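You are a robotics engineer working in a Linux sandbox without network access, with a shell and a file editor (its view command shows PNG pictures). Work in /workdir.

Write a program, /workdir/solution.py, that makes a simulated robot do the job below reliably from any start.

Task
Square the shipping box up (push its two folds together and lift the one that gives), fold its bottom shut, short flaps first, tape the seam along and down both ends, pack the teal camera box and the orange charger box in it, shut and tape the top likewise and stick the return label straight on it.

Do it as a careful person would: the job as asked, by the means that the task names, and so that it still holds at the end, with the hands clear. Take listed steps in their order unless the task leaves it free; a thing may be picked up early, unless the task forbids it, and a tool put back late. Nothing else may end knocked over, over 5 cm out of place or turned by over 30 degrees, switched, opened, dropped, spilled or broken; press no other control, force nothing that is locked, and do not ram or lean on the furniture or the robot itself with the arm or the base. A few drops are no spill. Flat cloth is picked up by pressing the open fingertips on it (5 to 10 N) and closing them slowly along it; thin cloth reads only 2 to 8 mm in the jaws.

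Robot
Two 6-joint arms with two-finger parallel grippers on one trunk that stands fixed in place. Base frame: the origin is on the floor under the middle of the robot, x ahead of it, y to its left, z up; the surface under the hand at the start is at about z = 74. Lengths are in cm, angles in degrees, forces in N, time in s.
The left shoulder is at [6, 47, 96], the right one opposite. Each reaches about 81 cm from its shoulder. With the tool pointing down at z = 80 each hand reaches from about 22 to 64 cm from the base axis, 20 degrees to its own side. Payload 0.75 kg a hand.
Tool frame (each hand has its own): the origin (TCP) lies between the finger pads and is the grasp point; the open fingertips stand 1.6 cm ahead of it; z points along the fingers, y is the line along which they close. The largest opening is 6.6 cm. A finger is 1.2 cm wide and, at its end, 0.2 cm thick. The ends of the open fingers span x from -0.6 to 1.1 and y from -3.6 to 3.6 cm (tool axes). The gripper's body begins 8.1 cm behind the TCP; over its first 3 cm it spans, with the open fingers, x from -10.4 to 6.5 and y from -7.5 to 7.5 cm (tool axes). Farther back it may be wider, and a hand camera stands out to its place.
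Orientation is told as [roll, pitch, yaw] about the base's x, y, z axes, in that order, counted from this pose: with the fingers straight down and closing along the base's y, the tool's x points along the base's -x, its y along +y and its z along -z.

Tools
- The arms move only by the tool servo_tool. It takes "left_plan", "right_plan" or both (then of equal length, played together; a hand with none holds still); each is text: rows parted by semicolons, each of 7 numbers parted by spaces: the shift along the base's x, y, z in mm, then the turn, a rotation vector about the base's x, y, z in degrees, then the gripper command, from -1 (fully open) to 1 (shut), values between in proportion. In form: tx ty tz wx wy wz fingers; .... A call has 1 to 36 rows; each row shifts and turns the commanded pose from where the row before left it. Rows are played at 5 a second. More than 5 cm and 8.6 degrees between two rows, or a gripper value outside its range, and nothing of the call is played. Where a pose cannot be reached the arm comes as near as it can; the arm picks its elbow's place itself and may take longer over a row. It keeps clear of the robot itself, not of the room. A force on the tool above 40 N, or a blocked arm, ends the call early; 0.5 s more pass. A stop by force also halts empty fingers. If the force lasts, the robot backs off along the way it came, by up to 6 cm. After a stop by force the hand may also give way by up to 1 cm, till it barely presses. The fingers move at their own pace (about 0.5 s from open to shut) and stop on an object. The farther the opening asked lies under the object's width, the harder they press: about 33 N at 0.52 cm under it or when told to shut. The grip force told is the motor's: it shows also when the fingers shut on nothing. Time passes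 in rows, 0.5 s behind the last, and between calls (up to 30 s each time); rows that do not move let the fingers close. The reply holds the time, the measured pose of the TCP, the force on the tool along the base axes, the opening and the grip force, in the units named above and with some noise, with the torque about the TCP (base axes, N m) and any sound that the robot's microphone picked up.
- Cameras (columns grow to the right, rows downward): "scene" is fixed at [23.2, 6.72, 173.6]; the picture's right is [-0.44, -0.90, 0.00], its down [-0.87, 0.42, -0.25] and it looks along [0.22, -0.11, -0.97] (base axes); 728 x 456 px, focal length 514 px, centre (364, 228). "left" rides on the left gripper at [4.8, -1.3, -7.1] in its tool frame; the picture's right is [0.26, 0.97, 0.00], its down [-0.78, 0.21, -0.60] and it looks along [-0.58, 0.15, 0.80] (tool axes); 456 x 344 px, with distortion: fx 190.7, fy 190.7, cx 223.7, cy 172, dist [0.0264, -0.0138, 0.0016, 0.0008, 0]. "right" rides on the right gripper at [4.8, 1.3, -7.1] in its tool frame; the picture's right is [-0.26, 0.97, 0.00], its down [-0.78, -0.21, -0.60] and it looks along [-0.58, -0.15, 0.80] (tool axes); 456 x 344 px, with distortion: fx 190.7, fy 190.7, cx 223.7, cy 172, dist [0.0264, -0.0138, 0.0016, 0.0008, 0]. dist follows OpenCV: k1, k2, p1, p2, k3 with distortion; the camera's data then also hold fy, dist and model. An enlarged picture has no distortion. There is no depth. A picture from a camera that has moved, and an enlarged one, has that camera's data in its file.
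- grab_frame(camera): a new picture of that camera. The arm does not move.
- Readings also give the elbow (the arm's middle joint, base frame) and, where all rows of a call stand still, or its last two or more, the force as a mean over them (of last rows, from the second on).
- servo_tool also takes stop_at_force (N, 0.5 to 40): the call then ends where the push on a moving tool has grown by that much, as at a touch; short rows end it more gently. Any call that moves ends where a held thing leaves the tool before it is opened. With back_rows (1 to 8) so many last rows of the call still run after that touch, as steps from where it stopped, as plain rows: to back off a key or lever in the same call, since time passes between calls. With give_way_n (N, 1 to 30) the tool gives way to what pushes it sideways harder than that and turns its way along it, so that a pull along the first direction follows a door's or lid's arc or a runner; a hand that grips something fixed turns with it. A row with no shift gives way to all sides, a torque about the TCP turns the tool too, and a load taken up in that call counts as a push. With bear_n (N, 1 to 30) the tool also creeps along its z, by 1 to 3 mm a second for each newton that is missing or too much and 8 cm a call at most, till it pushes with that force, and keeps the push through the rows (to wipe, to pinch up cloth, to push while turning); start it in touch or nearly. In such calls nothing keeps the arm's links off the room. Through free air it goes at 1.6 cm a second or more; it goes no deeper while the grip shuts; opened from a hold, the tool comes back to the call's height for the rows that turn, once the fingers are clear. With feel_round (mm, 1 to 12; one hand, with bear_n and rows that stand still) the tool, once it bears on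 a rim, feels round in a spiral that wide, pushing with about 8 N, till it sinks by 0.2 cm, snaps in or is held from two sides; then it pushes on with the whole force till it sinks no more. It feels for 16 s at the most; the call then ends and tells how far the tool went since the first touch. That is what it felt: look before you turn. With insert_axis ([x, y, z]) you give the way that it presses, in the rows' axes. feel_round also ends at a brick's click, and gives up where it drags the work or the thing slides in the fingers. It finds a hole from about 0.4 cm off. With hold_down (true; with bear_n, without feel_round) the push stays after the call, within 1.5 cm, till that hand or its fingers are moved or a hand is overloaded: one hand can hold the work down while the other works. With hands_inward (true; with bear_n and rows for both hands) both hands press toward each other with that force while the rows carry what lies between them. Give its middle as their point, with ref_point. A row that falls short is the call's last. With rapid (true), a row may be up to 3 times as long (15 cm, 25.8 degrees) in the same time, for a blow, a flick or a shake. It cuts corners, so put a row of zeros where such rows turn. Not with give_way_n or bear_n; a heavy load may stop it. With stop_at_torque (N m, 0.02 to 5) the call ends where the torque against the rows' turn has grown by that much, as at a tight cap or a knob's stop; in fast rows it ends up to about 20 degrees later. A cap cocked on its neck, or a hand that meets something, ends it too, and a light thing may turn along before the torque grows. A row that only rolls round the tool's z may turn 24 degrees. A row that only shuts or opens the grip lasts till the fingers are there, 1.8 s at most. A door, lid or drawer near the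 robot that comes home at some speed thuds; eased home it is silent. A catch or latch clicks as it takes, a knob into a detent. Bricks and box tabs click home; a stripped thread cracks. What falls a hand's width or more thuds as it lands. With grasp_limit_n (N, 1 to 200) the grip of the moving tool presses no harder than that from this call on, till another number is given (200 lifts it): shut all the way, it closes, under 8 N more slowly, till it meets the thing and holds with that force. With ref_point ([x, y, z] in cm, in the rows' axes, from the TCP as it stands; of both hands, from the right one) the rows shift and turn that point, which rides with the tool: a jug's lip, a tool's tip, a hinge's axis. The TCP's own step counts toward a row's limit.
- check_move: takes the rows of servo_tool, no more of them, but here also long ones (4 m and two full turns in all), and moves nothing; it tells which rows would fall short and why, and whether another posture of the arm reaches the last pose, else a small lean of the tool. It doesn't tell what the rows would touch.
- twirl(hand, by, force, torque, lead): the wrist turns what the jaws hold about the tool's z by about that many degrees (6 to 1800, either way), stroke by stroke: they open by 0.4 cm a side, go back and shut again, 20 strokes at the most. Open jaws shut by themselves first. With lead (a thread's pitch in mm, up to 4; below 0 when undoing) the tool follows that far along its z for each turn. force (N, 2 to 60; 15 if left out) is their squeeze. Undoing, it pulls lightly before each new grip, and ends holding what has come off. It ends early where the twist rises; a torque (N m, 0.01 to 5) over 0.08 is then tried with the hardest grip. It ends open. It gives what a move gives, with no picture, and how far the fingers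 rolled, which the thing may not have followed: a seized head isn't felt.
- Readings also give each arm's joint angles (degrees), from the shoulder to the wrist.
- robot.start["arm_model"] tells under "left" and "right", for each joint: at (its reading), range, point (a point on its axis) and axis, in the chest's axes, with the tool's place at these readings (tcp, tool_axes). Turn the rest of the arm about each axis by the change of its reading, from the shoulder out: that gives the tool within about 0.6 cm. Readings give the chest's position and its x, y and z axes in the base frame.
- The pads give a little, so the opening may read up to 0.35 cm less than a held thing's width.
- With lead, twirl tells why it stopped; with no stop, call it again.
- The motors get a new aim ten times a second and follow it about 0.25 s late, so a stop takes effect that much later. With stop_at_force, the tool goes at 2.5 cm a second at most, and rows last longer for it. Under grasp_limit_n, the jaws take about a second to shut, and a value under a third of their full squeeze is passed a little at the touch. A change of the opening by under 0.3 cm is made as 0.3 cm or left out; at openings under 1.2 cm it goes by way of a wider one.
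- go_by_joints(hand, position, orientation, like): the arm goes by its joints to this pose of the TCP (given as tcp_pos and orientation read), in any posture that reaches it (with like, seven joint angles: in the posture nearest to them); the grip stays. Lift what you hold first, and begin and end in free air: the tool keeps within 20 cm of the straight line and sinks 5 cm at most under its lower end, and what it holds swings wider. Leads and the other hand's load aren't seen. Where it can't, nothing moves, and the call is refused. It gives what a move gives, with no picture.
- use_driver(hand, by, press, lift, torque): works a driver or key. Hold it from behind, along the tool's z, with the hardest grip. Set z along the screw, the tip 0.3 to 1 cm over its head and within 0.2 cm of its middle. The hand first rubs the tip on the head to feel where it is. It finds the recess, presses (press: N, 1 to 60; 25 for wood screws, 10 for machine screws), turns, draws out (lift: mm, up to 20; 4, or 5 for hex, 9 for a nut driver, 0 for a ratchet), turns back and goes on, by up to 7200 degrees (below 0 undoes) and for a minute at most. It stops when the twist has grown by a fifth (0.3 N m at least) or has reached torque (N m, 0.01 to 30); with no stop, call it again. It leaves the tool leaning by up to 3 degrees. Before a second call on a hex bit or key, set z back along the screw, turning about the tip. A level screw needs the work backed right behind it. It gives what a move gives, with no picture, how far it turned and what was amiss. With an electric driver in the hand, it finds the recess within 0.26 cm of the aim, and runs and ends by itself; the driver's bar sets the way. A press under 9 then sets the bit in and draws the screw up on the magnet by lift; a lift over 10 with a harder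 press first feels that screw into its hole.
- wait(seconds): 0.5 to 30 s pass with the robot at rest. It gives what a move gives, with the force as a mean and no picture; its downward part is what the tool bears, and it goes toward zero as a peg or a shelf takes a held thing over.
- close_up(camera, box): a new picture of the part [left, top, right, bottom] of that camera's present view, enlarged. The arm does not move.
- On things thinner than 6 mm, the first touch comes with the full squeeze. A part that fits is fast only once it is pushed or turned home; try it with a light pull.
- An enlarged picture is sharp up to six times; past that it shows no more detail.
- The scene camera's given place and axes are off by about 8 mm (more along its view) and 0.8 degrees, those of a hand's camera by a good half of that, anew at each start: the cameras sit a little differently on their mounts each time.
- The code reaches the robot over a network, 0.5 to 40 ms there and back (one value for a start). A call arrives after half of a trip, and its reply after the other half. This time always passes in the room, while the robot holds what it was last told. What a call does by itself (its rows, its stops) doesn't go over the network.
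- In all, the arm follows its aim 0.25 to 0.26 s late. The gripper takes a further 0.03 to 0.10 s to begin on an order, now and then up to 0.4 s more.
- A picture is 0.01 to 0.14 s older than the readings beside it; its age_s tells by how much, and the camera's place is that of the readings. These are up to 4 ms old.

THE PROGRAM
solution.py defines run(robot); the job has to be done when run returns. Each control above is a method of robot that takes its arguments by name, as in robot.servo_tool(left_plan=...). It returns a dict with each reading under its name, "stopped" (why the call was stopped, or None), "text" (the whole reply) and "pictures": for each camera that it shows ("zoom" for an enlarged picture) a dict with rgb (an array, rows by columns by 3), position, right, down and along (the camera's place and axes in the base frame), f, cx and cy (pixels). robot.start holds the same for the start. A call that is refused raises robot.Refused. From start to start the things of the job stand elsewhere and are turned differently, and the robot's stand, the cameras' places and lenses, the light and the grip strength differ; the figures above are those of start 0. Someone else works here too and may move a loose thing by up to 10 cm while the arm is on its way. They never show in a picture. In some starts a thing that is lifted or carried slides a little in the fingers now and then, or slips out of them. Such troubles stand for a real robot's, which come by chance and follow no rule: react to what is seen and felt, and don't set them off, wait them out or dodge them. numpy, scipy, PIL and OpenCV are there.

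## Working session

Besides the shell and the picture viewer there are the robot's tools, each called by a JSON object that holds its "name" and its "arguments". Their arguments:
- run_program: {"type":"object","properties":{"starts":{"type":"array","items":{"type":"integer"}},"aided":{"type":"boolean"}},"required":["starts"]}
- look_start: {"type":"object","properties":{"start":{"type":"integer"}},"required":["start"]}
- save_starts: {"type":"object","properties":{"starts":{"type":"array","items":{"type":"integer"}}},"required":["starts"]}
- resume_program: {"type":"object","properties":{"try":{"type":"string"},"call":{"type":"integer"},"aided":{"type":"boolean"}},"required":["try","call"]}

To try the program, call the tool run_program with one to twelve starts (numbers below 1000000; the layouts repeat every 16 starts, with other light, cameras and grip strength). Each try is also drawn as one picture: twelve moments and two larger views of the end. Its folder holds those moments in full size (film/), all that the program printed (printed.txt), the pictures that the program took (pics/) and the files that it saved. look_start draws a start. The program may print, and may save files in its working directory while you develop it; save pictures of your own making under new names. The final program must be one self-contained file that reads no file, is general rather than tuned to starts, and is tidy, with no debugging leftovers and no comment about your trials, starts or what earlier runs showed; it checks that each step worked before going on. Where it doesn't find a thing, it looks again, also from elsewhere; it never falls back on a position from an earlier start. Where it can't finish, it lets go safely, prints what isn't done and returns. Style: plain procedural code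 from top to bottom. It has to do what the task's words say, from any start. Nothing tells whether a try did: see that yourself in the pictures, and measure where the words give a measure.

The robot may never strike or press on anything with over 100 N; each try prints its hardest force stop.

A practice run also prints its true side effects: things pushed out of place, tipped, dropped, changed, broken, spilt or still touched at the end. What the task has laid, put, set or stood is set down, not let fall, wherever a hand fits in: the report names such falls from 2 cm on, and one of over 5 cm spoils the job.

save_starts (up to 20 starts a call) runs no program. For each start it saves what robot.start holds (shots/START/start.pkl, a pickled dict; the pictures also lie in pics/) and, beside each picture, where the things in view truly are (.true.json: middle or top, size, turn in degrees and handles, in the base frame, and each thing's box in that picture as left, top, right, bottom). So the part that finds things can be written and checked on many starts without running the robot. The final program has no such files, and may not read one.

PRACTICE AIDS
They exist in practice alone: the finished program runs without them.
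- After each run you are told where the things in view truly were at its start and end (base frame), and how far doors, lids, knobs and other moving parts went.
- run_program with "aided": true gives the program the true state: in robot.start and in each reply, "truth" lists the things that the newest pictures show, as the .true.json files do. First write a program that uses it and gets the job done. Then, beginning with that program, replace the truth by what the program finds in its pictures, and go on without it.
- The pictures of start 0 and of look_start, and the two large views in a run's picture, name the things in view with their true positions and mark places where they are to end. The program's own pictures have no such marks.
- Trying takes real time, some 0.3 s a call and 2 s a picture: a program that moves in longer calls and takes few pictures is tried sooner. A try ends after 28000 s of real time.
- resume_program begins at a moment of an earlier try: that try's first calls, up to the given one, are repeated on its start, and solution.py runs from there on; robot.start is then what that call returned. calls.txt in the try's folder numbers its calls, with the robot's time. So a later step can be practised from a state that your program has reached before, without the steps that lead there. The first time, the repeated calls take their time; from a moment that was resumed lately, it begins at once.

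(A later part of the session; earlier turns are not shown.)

{"name": "run_program", "arguments": {"starts": [40,41,32,44,20,23], "aided": true}}

```text
start 40: the program ran to its end; ended at 1636 s after 807 calls; force stops 0; side effects: none; picture: runs/119_start40/film.png
truly, at the start (base frame, cm): shipping box middle [41.5, -21.5, 74.2], turned -90.0 degrees; teal camera box middle [39.5, 7.5, 76.1], turned -90.0 degrees; shipping box inside top [37.0, -21.5, 82.3], turned -90.0 degrees; orange charger box middle [31.6, 2.5, 75.7], turned -109.0 degrees; return label middle [53.9, 7.5, 81.5], turned -90.0 degrees; shipping box left bottom flap middle [32.8, -18.5, 74.8], turned to 0.0 degrees (shut 90.0, open 0.0); shipping box front bottom flap middle [32.4, -21.5, 74.2], turned to 0.0 degrees (shut 90.0, open 0.0); shipping box left wall middle [41.5, -18.5, 74.8], turned to 2.0 degrees (shut 90.0, open 0.0); shipping box back bottom flap middle [32.4, -37.5, 75.1], turned to 0.0 degrees (shut 90.0, open 0.0); label feeder middle [56.5, 7.5, 77.7], turned -90.0 degrees; shipping box back wall middle [41.5, -37.5, 75.1], turned to 178.0 degrees (shut 90.0, open 0.0); shipping box left top flap middle [50.3, -18.5, 74.8], turned to 0.0 degrees (shut 90.0, open 0.0); shipping box front top flap middle [50.6, -21.5, 74.2], turned to 0.0 degrees (shut 90.0, open 0.0); shipping box back top flap middle [50.6, -37.5, 75.1], turned to 0.0 degrees (shut 90.0, open 0.0); shipping box leaflet middle [73.5, -25.5, 87.3], turned -90.0 degrees
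truly, at the end (base frame, cm): shipping box middle [43.4, -19.0, 79.2], turned 175.0 degrees; teal camera box middle [38.5, -11.3, 76.8], turned -94.0 degrees; shipping box inside top [44.2, -10.9, 74.8], turned 175.0 degrees; orange charger box middle [45.3, -11.8, 76.2], turned -95.0 degrees; return label middle [44.1, -15.1, 84.5], turned -96.0 degrees; shipping box front top flap middle [43.8, -15.0, 84.3], turned to 90.2 degrees (shut 90.0, open 0.0); shipping box right top flap middle [37.4, -10.4, 83.9], turned to 89.9 degrees (shut 90.0, open 0.0); shipping box left top flap middle [51.6, -11.4, 83.9], turned to 89.9 degrees (shut 90.0, open 0.0); shipping box back top flap middle [45.1, -6.8, 84.3], turned to 90.0 degrees (shut 90.0, open 0.0); shipping box right wall middle [33.3, -9.8, 79.2], turned to 92.0 degrees (shut 90.0, open 0.0); shipping box front bottom flap middle [43.8, -15.0, 74.2], turned to 90.0 degrees (shut 90.0, open 0.0); shipping box left wall middle [55.6, -11.9, 79.2], turned to 92.0 degrees (shut 90.0, open 0.0)
truly, parts that move: shipping box left bottom flap turns from 90 (shut) to 0 (open) degrees: 0 at the start, -0.5 to 143.1 on the way, 89.7 at the end; shipping box front bottom flap turns from 90 (shut) to 0 (open) degrees: 0 at the start, -0.5 to 90.3 on the way, 90 at the end; shipping box left wall turns from 90 (shut) to 0 (open) degrees: 2 at the start, 2 to 133.6 on the way, 92 at the end; shipping box back bottom flap turns from 90 (shut) to 0 (open) degrees: 0 at the start, -151.7 to 90.3 on the way, 90 at the end; shipping box back wall turns from 90 (shut) to 0 (open) degrees: 178 at the start, 46.4 to 178 on the way, 88 at the end; shipping box left top flap turns from 90 (shut) to 0 (open) degrees: 0 at the start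, -0.4 to 147.5 on the way, 89.9 at the end; shipping box front top flap turns from 90 (shut) to 0 (open) degrees: 0 at the start, -34.1 to 90.3 on the way, 90.2 at the end; shipping box back top flap turns from 90 (shut) to 0 (open) degrees: 0 at the start, -34.6 to 90.3 on the way, 90 at the end

start 41: the program ran to its end; ended at 1657 s after 832 calls; force stops 1, the hardest at 40 N; side effects: none; picture: runs/119_start41/film.png
truly, at the start (base frame, cm): shipping box middle [36.7, -11.5, 74.2], turned -85.0 degrees; teal camera box middle [40.5, 18.5, 76.1], turned -85.0 degrees; shipping box inside top [32.2, -11.9, 82.3], turned -85.0 degrees; orange charger box middle [29.1, 12.0, 75.7], turned 62.0 degrees; return label middle [50.8, 15.1, 81.5], turned -116.0 degrees; shipping box left bottom flap middle [27.7, -9.3, 74.8], turned to 0.0 degrees (shut 90.0, open 0.0); shipping box front bottom flap middle [27.6, -12.3, 74.2], turned to 0.0 degrees (shut 90.0, open 0.0); shipping box left wall middle [36.4, -8.5, 74.8], turned to 2.0 degrees (shut 90.0, open 0.0); label feeder middle [53.1, 14.0, 77.7], turned -116.0 degrees; shipping box back bottom flap middle [29.0, -28.2, 75.1], turned to 0.0 degrees (shut 90.0, open 0.0); shipping box back wall middle [38.1, -27.4, 75.1], turned to 178.0 degrees (shut 90.0, open 0.0); shipping box left top flap middle [45.1, -7.8, 74.8], turned to 0.0 degrees (shut 90.0, open 0.0); shipping box front top flap middle [45.8, -10.7, 74.2], turned to 0.0 degrees (shut 90.0, open 0.0); shipping box back top flap middle [47.2, -26.6, 75.1], turned to 0.0 degrees (shut 90.0, open 0.0); shipping box leaflet middle [65.9, -16.7, 87.3], turned -90.0 degrees; red tape gun middle [44.9, -47.2, 76.9],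 turned 1.0 degrees
truly, at the end (base frame, cm): shipping box middle [42.0, -20.0, 79.2], turned 173.0 degrees; teal camera box middle [36.9, -12.1, 76.8], turned 83.0 degrees; shipping box inside top [43.0, -11.9, 74.8], turned 173.0 degrees; orange charger box middle [43.6, -12.6, 76.2], turned -95.0 degrees; return label middle [42.2, -15.8, 84.5], turned -96.0 degrees; shipping box front top flap middle [42.5, -16.0, 84.3], turned to 90.1 degrees (shut 90.0, open 0.0); shipping box right top flap middle [35.8, -11.0, 83.9], turned to 89.8 degrees (shut 90.0, open 0.0); shipping box left top flap middle [49.9, -12.7, 83.9], turned to 89.8 degrees (shut 90.0, open 0.0); shipping box back top flap middle [43.3, -7.8, 84.3], turned to 90.0 degrees (shut 90.0, open 0.0); shipping box right wall middle [31.8, -10.6, 79.2], turned to 89.3 degrees (shut 90.0, open 0.0); red tape gun middle [45.7, -46.8, 76.9], turned 3.0 degrees; shipping box front bottom flap middle [42.5, -16.0, 74.2], turned to 90.0 degrees (shut 90.0, open 0.0); shipping box left wall middle [54.0, -13.1, 79.2], turned to 89.3 degrees (shut 90.0, open 0.0); shipping box back wall middle [43.7, -3.7, 79.2], turned to 90.7 degrees (shut 90.0, open 0.0)
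truly, parts that move: shipping box left bottom flap turns from 90 (shut) to 0 (open) degrees: 0 at the start, -0.8 to 141.8 on the way, 89.7 at the end; shipping box front bottom flap turns from 90 (shut) to 0 (open) degrees: 0 at the start, -2.2 to 90.3 on the way, 90 at the end; shipping box left wall turns from 90 (shut) to 0 (open) degrees: 2 at the start, 2 to 129.8 on the way, 89.3 at the end; shipping box back bottom flap turns from 90 (shut) to 0 (open) degrees: 0 at the start, -142.7 to 90.3 on the way, 90 at the end; shipping box back wall turns from 90 (shut) to 0 (open) degrees: 178 at the start, 50.2 to 178 on the way, 90.7 at the end; shipping box left top flap turns from 90 (shut) to 0 (open) degrees: 0 at the start, -0.5 to 147.6 on the way, 89.8 at the end; shipping box front top flap turns from 90 (shut) to 0 (open) degrees: 0 at the start, -33.5 to 90.3 on the way, 90.1 at the end; shipping box back top flap turns from 90 (shut) to 0 (open) degrees: 0 at the start, -33.9 to 90.3 on the way, 90 at the end

start 32: the program ran to its end; ended at 1572 s after 778 calls; force stops 0; side effects: none; picture: runs/119_start32/film.png
truly, at the start (base frame, cm): shipping box middle [41.5, -11.5, 74.2], turned -90.0 degrees; teal camera box middle [43.1, 11.0, 76.1], turned -116.0 degrees; shipping box inside top [37.0, -11.5, 82.3], turned -90.0 degrees; orange charger box middle [31.7, 22.7, 75.7], turned 161.0 degrees; return label middle [53.9, 17.5, 81.5], turned -90.0 degrees; shipping box left bottom flap middle [32.8, -8.5, 74.8], turned to 0.0 degrees (shut 90.0, open 0.0); shipping box front bottom flap middle [32.4, -11.5, 74.2], turned to 0.0 degrees (shut 90.0, open 0.0); shipping box back bottom flap middle [32.4, -27.5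, 75.1], turned to 0.0 degrees (shut 90.0, open 0.0); shipping box left wall middle [41.5, -8.5, 74.8], turned to 2.0 degrees (shut 90.0, open 0.0); shipping box back wall middle [41.5, -27.5, 75.1], turned to 178.0 degrees (shut 90.0, open 0.0); label feeder middle [56.5, 17.5, 77.7], turned -90.0 degrees; shipping box left top flap middle [50.2, -8.5, 74.8], turned to 0.0 degrees (shut 90.0, open 0.0); shipping box front top flap middle [50.6, -11.5, 74.2], turned to 0.0 degrees (shut 90.0, open 0.0); shipping box back top flap middle [50.6, -27.5, 75.1], turned to 0.0 degrees (shut 90.0, open 0.0)
truly, at the end (base frame, cm): shipping box middle [42.3, -19.8, 79.2], turned 173.0 degrees; teal camera box middle [36.8, -12.2, 76.8], turned -95.0 degrees; shipping box inside top [43.3, -11.7, 74.8], turned 173.0 degrees; orange charger box middle [43.4, -12.6, 76.2], turned 85.0 degrees; return label middle [42.2, -15.5, 84.5], turned -96.0 degrees; shipping box front top flap middle [42.8, -15.8, 84.3], turned to 90.2 degrees (shut 90.0, open 0.0); shipping box right top flap middle [35.9, -10.7, 83.9], turned to 89.9 degrees (shut 90.0, open 0.0); shipping box left top flap middle [50.0, -12.7, 83.8], turned to 92.2 degrees (shut 90.0, open 0.0); shipping box back top flap middle [43.1, -7.6, 84.3], turned to 90.0 degrees (shut 90.0, open 0.0); shipping box right wall middle [31.9, -10.4, 79.2], turned to 87.6 degrees (shut 90.0, open 0.0); red tape gun middle [44.9, -50.2, 76.9], turned 10.0 degrees; shipping box front bottom flap middle [42.8, -15.8, 74.2], turned to 90.0 degrees (shut 90.0, open 0.0); shipping box left wall middle [54.1, -13.0, 79.2], turned to 87.6 degrees (shut 90.0, open 0.0); shipping box back wall middle [43.6, -3.5, 79.2], turned to 92.4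 degrees (shut 90.0, open 0.0)
truly, parts that move: shipping box left bottom flap turns from 90 (shut) to 0 (open) degrees: 0 at the start, -2.8 to 139.4 on the way, 89.7 at the end; shipping box front bottom flap turns from 90 (shut) to 0 (open) degrees: 0 at the start, -1.5 to 90.3 on the way, 90 at the end; shipping box back bottom flap turns from 90 (shut) to 0 (open) degrees: 0 at the start, -149.3 to 90.3 on the way, 90 at the end; shipping box left wall turns from 90 (shut) to 0 (open) degrees: 2 at the start, 2 to 133 on the way, 87.6 at the end; shipping box back wall turns from 90 (shut) to 0 (open) degrees: 178 at the start, 47 to 178 on the way, 92.4 at the end; shipping box left top flap turns from 90 (shut) to 0 (open) degrees: 0 at the start, -0.3 to 151.8 on the way, 92.2 at the end; shipping box front top flap turns from 90 (shut) to 0 (open) degrees: 0 at the start, -33.4 to 90.3 on the way, 90.2 at the end; shipping box back top flap turns from 90 (shut) to 0 (open) degrees: 0 at the start, -32.8 to 90.3 on the way, 90 at the end

start 44: the program ran to its end; ended at 1547 s after 774 calls; force stops 0; side effects: none; picture: runs/119_start44/film.png
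truly, at the start (base frame, cm): shipping box middle [42.8, -7.9, 74.2], turned -67.0 degrees; teal camera box middle [47.2, 17.8, 76.1], turned -53.0 degrees; shipping box inside top [38.7, -9.7, 82.3], turned -67.0 degrees; orange charger box middle [36.1, 14.2, 75.7], turned -79.0 degrees; return label middle [62.1, 21.0, 81.5], turned -83.0 degrees; shipping box left bottom flap middle [33.6, -8.6, 74.8], turned to 0.0 degrees (shut 90.0, open 0.0); shipping box front bottom flap middle [34.4, -11.5, 74.2], turned to 0.0 degrees (shut 90.0, open 0.0); shipping box left wall middle [41.6, -5.1, 74.8], turned to 2.0 degrees (shut 90.0, open 0.0); shipping box back bottom flap middle [40.8, -26.2, 75.1], turned to 0.0 degrees (shut 90.0, open 0.0); shipping box back wall middle [49.1, -22.6, 75.1], turned to 178.0 degrees (shut 90.0, open 0.0); shipping box left top flap middle [49.6, -1.6, 74.8], turned to 0.0 degrees (shut 90.0, open 0.0); shipping box front top flap middle [51.2, -4.3, 74.2], turned to 0.0 degrees (shut 90.0, open 0.0); label feeder middle [64.7, 21.3, 77.7], turned -83.0 degrees; shipping box back top flap middle [57.5, -18.9, 75.1], turned to 0.0 degrees (shut 90.0, open 0.0)
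truly, at the end (base frame, cm): shipping box middle [43.2, -19.2, 79.2], turned 174.0 degrees; teal camera box middle [38.6, -11.4, 76.8], turned -96.0 degrees; shipping box inside top [44.1, -11.1, 74.8], turned 174.0 degrees; orange charger box middle [45.4, -11.8, 76.3], turned -97.0 degrees; return label middle [43.7, -15.0, 84.5], turned -96.0 degrees; shipping box front top flap middle [43.6, -15.1, 84.3], turned to 90.2 degrees (shut 90.0, open 0.0); shipping box right top flap middle [37.1, -10.4, 83.9], turned to 89.9 degrees (shut 90.0, open 0.0); shipping box left top flap middle [51.3, -11.7, 83.9], turned to 89.9 degrees (shut 90.0, open 0.0); shipping box back top flap middle [44.7, -7.0, 84.3], turned to 90.0 degrees (shut 90.0, open 0.0); shipping box right wall middle [33.1, -9.9, 79.2], turned to 90.7 degrees (shut 90.0, open 0.0); shipping box left wall middle [55.3, -12.2, 79.2], turned to 90.7 degrees (shut 90.0, open 0.0); red tape gun middle [51.0, -52.2, 76.9], turned 21.0 degrees
truly, parts that move: shipping box left bottom flap turns from 90 (shut) to 0 (open) degrees: 0 at the start, -3.6 to 143.3 on the way, 89.7 at the end; shipping box front bottom flap turns from 90 (shut) to 0 (open) degrees: 0 at the start, -2.2 to 90.3 on the way, 90 at the end; shipping box left wall turns from 90 (shut) to 0 (open) degrees: 2 at the start, 2 to 133.1 on the way, 90.7 at the end; shipping box back bottom flap turns from 90 (shut) to 0 (open) degrees: 0 at the start, -152.2 to 90.3 on the way, 90 at the end; shipping box back wall turns from 90 (shut) to 0 (open) degrees: 178 at the start, 46.9 to 178 on the way, 89.3 at the end; shipping box left top flap turns from 90 (shut) to 0 (open) degrees: 0 at the start, -0.2 to 145.6 on the way, 89.9 at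 the end; shipping box front top flap turns from 90 (shut) to 0 (open) degrees: 0 at the start, -34.6 to 90.3 on the way, 90.2 at the end; shipping box back top flap turns from 90 (shut) to 0 (open) degrees: 0 at the start, -34.6 to 90.3 on the way, 90 at the end

start 20: the program ran to its end; ended at 1604 s after 788 calls; force stops 0; side effects: none; picture: runs/119_start20/film.png
truly, at the start (base frame, cm): shipping box middle [43.7, -8.9, 74.2], turned -76.0 degrees; teal camera box middle [43.5, 23.1, 76.1], turned -25.0 degrees; shipping box inside top [39.4, -10.0, 82.3], turned -76.0 degrees; orange charger box middle [36.5, 12.0, 75.7], turned 94.0 degrees; return label middle [58.2, 16.6, 81.5], turned -87.0 degrees; shipping box left bottom flap middle [34.5, -8.1, 74.8], turned to 0.0 degrees (shut 90.0, open 0.0); shipping box front bottom flap middle [34.8, -11.1, 74.2], turned to 0.0 degrees (shut 90.0, open 0.0); shipping box left wall middle [43.0, -6.0, 74.8], turned to 2.0 degrees (shut 90.0, open 0.0); shipping box back bottom flap middle [38.7, -26.7, 75.1], turned to 0.0 degrees (shut 90.0, open 0.0); label feeder middle [60.8, 16.7, 77.7], turned -87.0 degrees; shipping box back wall middle [47.5, -24.5, 75.1], turned to 178.0 degrees (shut 90.0, open 0.0); shipping box left top flap middle [51.5, -3.9, 74.8], turned to 0.0 degrees (shut 90.0, open 0.0); shipping box front top flap middle [52.6, -6.8, 74.2], turned to 0.0 degrees (shut 90.0, open 0.0)
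truly, at the end (base frame, cm): shipping box middle [42.1, -19.1, 79.2], turned 174.0 degrees; teal camera box middle [37.1, -11.6, 76.8], turned -96.0 degrees; shipping box inside top [42.9, -11.0, 74.8], turned 174.0 degrees; orange charger box middle [43.8, -12.1, 76.2], turned 84.0 degrees; return label middle [42.6, -15.1, 84.5], turned -96.0 degrees; shipping box front top flap middle [42.5, -15.1, 84.3], turned to 90.2 degrees (shut 90.0, open 0.0); shipping box right top flap middle [35.9, -10.4, 83.9], turned to 89.9 degrees (shut 90.0, open 0.0); shipping box left top flap middle [50.1, -11.7, 83.8], turned to 91.4 degrees (shut 90.0, open 0.0); shipping box back top flap middle [43.5, -6.9, 84.3], turned to 90.0 degrees (shut 90.0, open 0.0); shipping box right wall middle [31.8, -9.9, 79.2], turned to 90.6 degrees (shut 90.0, open 0.0); shipping box front bottom flap middle [42.5, -15.1, 74.2], turned to 90.0 degrees (shut 90.0, open 0.0); shipping box left wall middle [54.1, -12.1, 79.2], turned to 90.6 degrees (shut 90.0, open 0.0); red tape gun middle [46.3, -53.9, 76.9], turned 12.0 degrees
truly, parts that move: shipping box left bottom flap turns from 90 (shut) to 0 (open) degrees: 0 at the start, 0 to 149 on the way, 89.7 at the end; shipping box front bottom flap turns from 90 (shut) to 0 (open) degrees: 0 at the start, -2.1 to 90.3 on the way, 90 at the end; shipping box left wall turns from 90 (shut) to 0 (open) degrees: 2 at the start, 2 to 134.7 on the way, 90.6 at the end; shipping box back bottom flap turns from 90 (shut) to 0 (open) degrees: 0 at the start, -150.8 to 90.3 on the way, 90 at the end; shipping box back wall turns from 90 (shut) to 0 (open) degrees: 178 at the start, 45.3 to 178 on the way, 89.4 at the end; shipping box left top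 flap turns from 90 (shut) to 0 (open) degrees: 0 at the start, -0.4 to 150.6 on the way, 91.4 at the end; shipping box front top flap turns from 90 (shut) to 0 (open) degrees: 0 at the start, -33.7 to 90.4 on the way, 90.2 at the end; shipping box back top flap turns from 90 (shut) to 0 (open) degrees: 0 at the start, -34.1 to 90.3 on the way, 90 at the end

start 23: the program ran to its end; ended at 1553 s after 777 calls; force stops 0; side effects: none; picture: runs/119_start23/film.png
truly, at the start (base frame, cm): teal camera box middle [46.8, 18.8, 76.1], turned -142.0 degrees; shipping box inside top [47.1, -15.0, 82.3], turned -86.0 degrees; orange charger box middle [34.4, 9.1, 75.7], turned -115.0 degrees; return label middle [61.4, 13.7, 81.5], turned -108.0 degrees; shipping box left bottom flap middle [42.6, -12.3, 74.8], turned to 0.0 degrees (shut 90.0, open 0.0); shipping box front bottom flap middle [42.4, -15.3, 74.2], turned to 0.0 degrees (shut 90.0, open 0.0); shipping box left wall middle [51.3, -11.6, 74.8], turned to 2.0 degrees (shut 90.0, open 0.0); label feeder middle [63.9, 12.9, 77.7], turned -108.0 degrees; shipping box back bottom flap middle [43.7, -31.3, 75.1], turned to 0.0 degrees (shut 90.0, open 0.0); shipping box left top flap middle [60.0, -10.9, 74.8], turned to 0.0 degrees (shut 90.0, open 0.0); shipping box front top flap middle [60.6, -13.9, 74.2], turned to 0.0 degrees (shut 90.0, open 0.0)
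truly, at the end (base frame, cm): shipping box middle [42.2, -19.5, 79.2], turned 173.0 degrees; teal camera box middle [37.6, -11.5, 76.8], turned 85.0 degrees; shipping box inside top [43.2, -11.4, 74.8], turned 173.0 degrees; orange charger box middle [44.1, -12.2, 76.2], turned -97.0 degrees; return label middle [42.9, -16.0, 84.5], turned -96.0 degrees; shipping box front top flap middle [42.7, -15.5, 84.3], turned to 90.2 degrees (shut 90.0, open 0.0); shipping box right top flap middle [36.3, -10.7, 83.9], turned to 89.9 degrees (shut 90.0, open 0.0); shipping box left top flap middle [50.4, -12.1, 83.8], turned to 91.0 degrees (shut 90.0, open 0.0); shipping box back top flap middle [44.0, -7.3, 84.3], turned to 90.0 degrees (shut 90.0, open 0.0); shipping box right wall middle [32.2, -10.1, 79.2], turned to 91.0 degrees (shut 90.0, open 0.0); shipping box front bottom flap middle [42.7, -15.5, 74.2], turned to 90.0 degrees (shut 90.0, open 0.0); shipping box left wall middle [54.5, -12.7, 79.2], turned to 91.0 degrees (shut 90.0, open 0.0)
truly, parts that move: shipping box left bottom flap turns from 90 (shut) to 0 (open) degrees: 0 at the start, -3 to 141.6 on the way, 89.7 at the end; shipping box front bottom flap turns from 90 (shut) to 0 (open) degrees: 0 at the start, -1.8 to 90.5 on the way, 90 at the end; shipping box left wall turns from 90 (shut) to 0 (open) degrees: 2 at the start, 2 to 134.1 on the way, 91 at the end; shipping box back bottom flap turns from 90 (shut) to 0 (open) degrees: 0 at the start, -155.7 to 90.4 on the way, 90 at the end; shipping box left top flap turns from 90 (shut) to 0 (open) degrees: 0 at the start, -0.3 to 149.9 on the way, 91 at the end; shipping box front top flap turns from 90 (shut) to 0 (open) degrees: 0 at the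 start, -34.2 to 90.4 on the way, 90.2 at the end; shipping box back wall turns from 90 (shut) to 0 (open) degrees: 178 at the start, 45.9 to 178 on the way, 89 at the end; shipping box back top flap turns from 90 (shut) to 0 (open) degrees: 0 at the start, -33.4 to 90.3 on the way, 90 at the end
```

```bash
cd /workdir; ./bk d; ./e 119
```

```text
== 119_start20 MARK end 787 t=1602
[53] >> stopped in row 8 (left hand): the held thing left the tool @ set_aside/move_item:1602;Trouble: a short flap has sprung up;[482] tape 1 [(3, 0), (12, 0), (1, 1)] grip 33;[509] still d=-0.5 0.3 q=0.22/1.00;[722] tape 1 [(3, 0), (11, 0), (2, 2)] grip 33;[787] label_on_box 0.0 q=0.55;
== 119_start23 MARK end 776 t=1551
[125] >> left hand out of reach, approached as far as the arm can: row 13 (row 13: the arm can't take that pose from this posture;;[132] >> left hand out of reach, approached as far as the arm can: row 12 (row 12: the arm can't take that pose from this posture;;[472] tape 1 [(3, 0), (12, 0), (1, 1)] grip 33;[712] tape 1 [(2, 0), (12, 0), (2, 2)] grip 33;[776] label_on_box 0.0 q=0.58;
== 119_start32 MARK end 777 t=1570
[473] tape 1 [(3, 0), (12, 0), (1, 1)] grip 33;[712] tape 1 [(3, 0), (10, 0), (1, 1)] grip 33;[777] label_on_box 0.0 q=0.55;
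== 119_start40 MARK end 806 t=1634
[334] >> right hand out of reach, approached as far as the arm can: row 9 (row 9: joint 6 at its end (1 is at the shoulder); short;[502] tape 1 [(2, 0), (12, 0), (1, 1)] grip 26;[744] tape 1 [(2, 0), (12, 0), (2, 2)] grip 26;[806] label_on_box 1.73652229662909 q=0.55;
== 119_start41 MARK end 831 t=1656
[223] >> stopped in row 5 (left hand): force at 40 N @ crack_walls:1128;[503] tape 1 [(2, 0), (12, 0), (1, 1)] grip 33;[581] >> heard: thud @ pack_item/pack/move_item:1813;[581] >> stopped in row 10 (left hand): the held thing left the tool @ pack_item/pack/move_item:1813;[690] >> left hand out of reach, approached as far as the arm can: row 1 (row 1: the arm would meet the robot's body; short by 0.7;[767] tape 1 [(3, 0), (11, 0), (1, 1)] grip 33;[831] label_on_box 1.73652229662909 q=0.51;
== 119_start44 MARK end 773 t=1545
[77] still orange d=1.4 -1.9 q=0.15/0.44;Trouble: the orange charger box has been moved;[400] MISS s 41.2 -12.2 175 q=0.26/0.55 w88 f90 90 90 90;[460] tape 1 [(3, 0), (12, 0), (3, 1)] grip 33;[560] MISS teal slr 34.4 0.2 89 q=0.19/1.00 ;[561] MISS teal slrs 34.4 0.4 91 q=0.19/1.00 ;[562] MISS teal slrss 34.4 0.2 91 q=0.19/1.00 ;Trouble: the teal camera box is not to be seen;[706] tape 1 [(3, 0), (12, 0), (2, 2)] grip 33;[773] label_on_box 0.0 q=0.50;
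```

View /workdir/runs/119_start20/film.png

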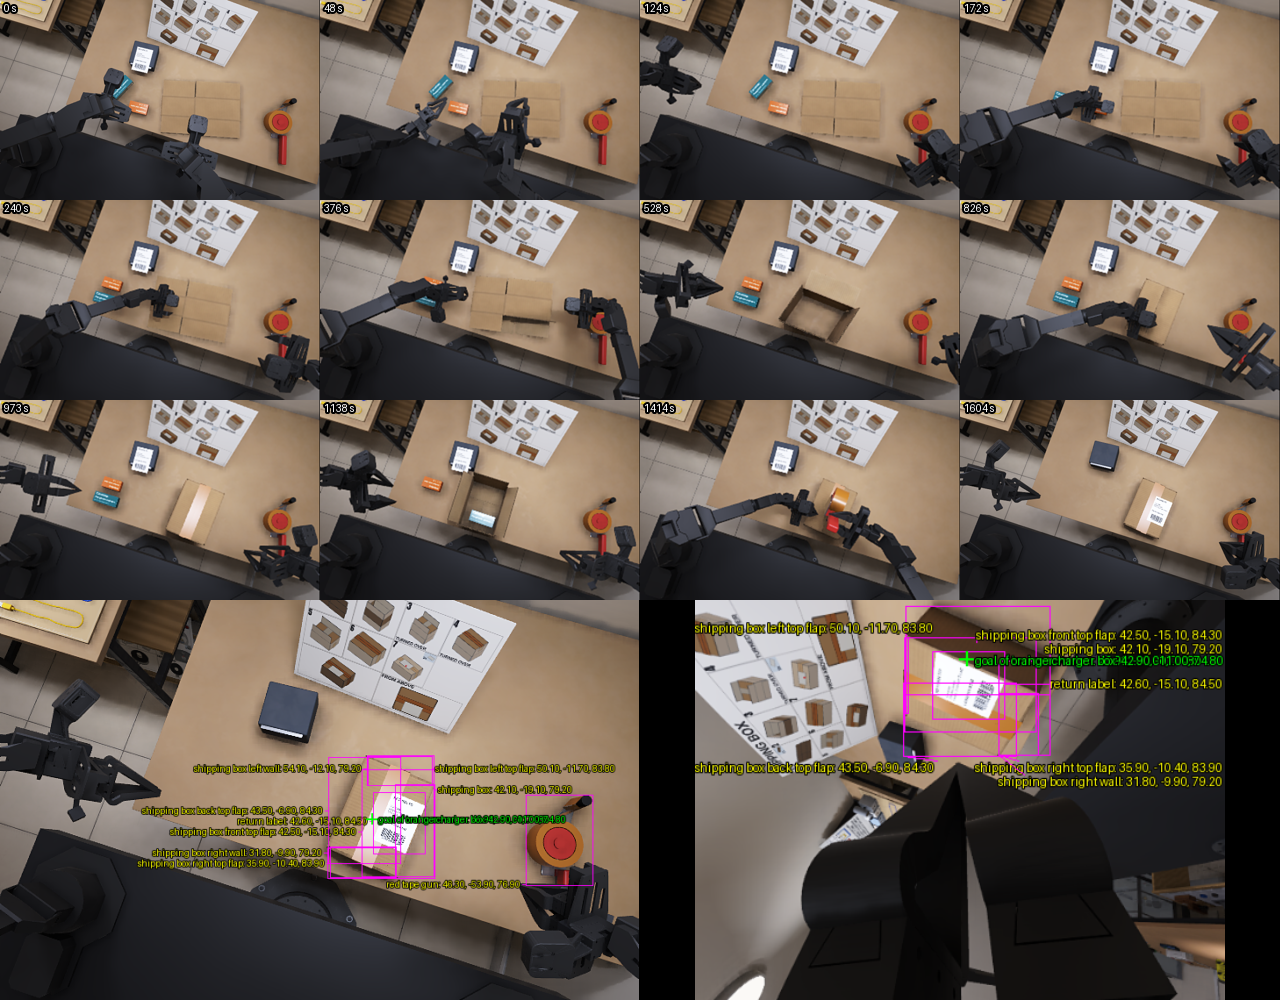

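```bash
cd /workdir; ls; wc -l dev/*.py
```

```text
bak
bk
build.py
crop
d
dev
dry.py
e
l
m
mont.py
pics
runs
s
shots
solution.py
start0
t
tt
     2 dev/all.py
   391 dev/core.py
   113 dev/dbg.py
    17 dev/e1.py
    15 dev/e10.py
    26 dev/e11.py
    18 dev/e12.py
    35 dev/e13.py
    10 dev/e14.py
    50 dev/e15.py
    17 dev/e16.py
    11 dev/e17.py
    20 dev/e18.py
     9 dev/e19.py
    15 dev/e2.py
     6 dev/e20.py
     4 dev/e21.py
    16 dev/e22.py
     4 dev/e23.py
     4 dev/e24.py
    17 dev/e25.py
    39 dev/e26.py
     7 dev/e27.py
     5 dev/e28.py
    18 dev/e29.py
    24 dev/e3.py
     8 dev/e30.py
    17 dev/e31.py
    10 dev/e32.py
    12 dev/e33.py
     5 dev/e34.py
    13 dev/e35.py
     9 dev/e36.py
    11 dev/e37.py
    13 dev/e38.py
    18 dev/e39.py
    15 dev/e4.py
    22 dev/e40.py
    14 dev/e41.py
    14 dev/e42.py
    19 dev/e43.py
    11 dev/e44.py
    20 dev/e45.py
    12 dev/e46.py
    20 dev/e47.py
    11 dev/e48.py
    22 dev/e49.py
    18 dev/e5.py
    17 dev/e6.py
    19 dev/e7.py
    21 dev/e8.py
    19 dev/e9.py
   201 dev/fit.py
    18 dev/gunlib.py
   269 dev/job.py
   187 dev/lib0.py
     2 dev/once.py
    15 dev/ov.py
   227 dev/see.py
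     6 dev/st.py
   646 dev/steps.py
   467 dev/steps_old.py
    38 dev/stub.py
     9 dev/sub.py
    82 dev/t_ba.py
    23 dev/t_ba2.py
    17 dev/t_ba3.py
    73 dev/t_cal.py
    19 dev/t_cal2.py
    21 dev/t_cal3.py
    15 dev/t_cov.py
    39 dev/t_design.py
    31 dev/t_design2.py
    12 dev/t_e.py
    18 dev/t_edge.py
    20 dev/t_fit.py
     8 dev/t_fk.py
    10 dev/t_flat.py
    33 dev/t_gun.py
    30 dev/t_gun2.py
    19 dev/t_gun3.py
    22 dev/t_gun4.py
    18 dev/t_gun5.py
    23 dev/t_gun6.py
    32 dev/t_gunfit.py
    22 dev/t_lay.py
    11 dev/t_pl.py
    28 dev/t_reach.py
    10 dev/t_roll.py
    20 dev/t_room.py
    11 dev/t_stiff.py
    18 dev/t_things.py
    12 dev/t_tilt.py
    13 dev/t_top.py
    15 dev/t_v1.py
    12 dev/t_v2.py
     6 dev/t_v3.py
     9 dev/t_v4.py
     8 dev/t_v5.py
    33 dev/t_v6.py
     6 dev/t_v7.py
    13 dev/t_z.py
    33 dev/truecam.py
   185 dev/vision.py
    24 dev/vt.py
  4422 total
```

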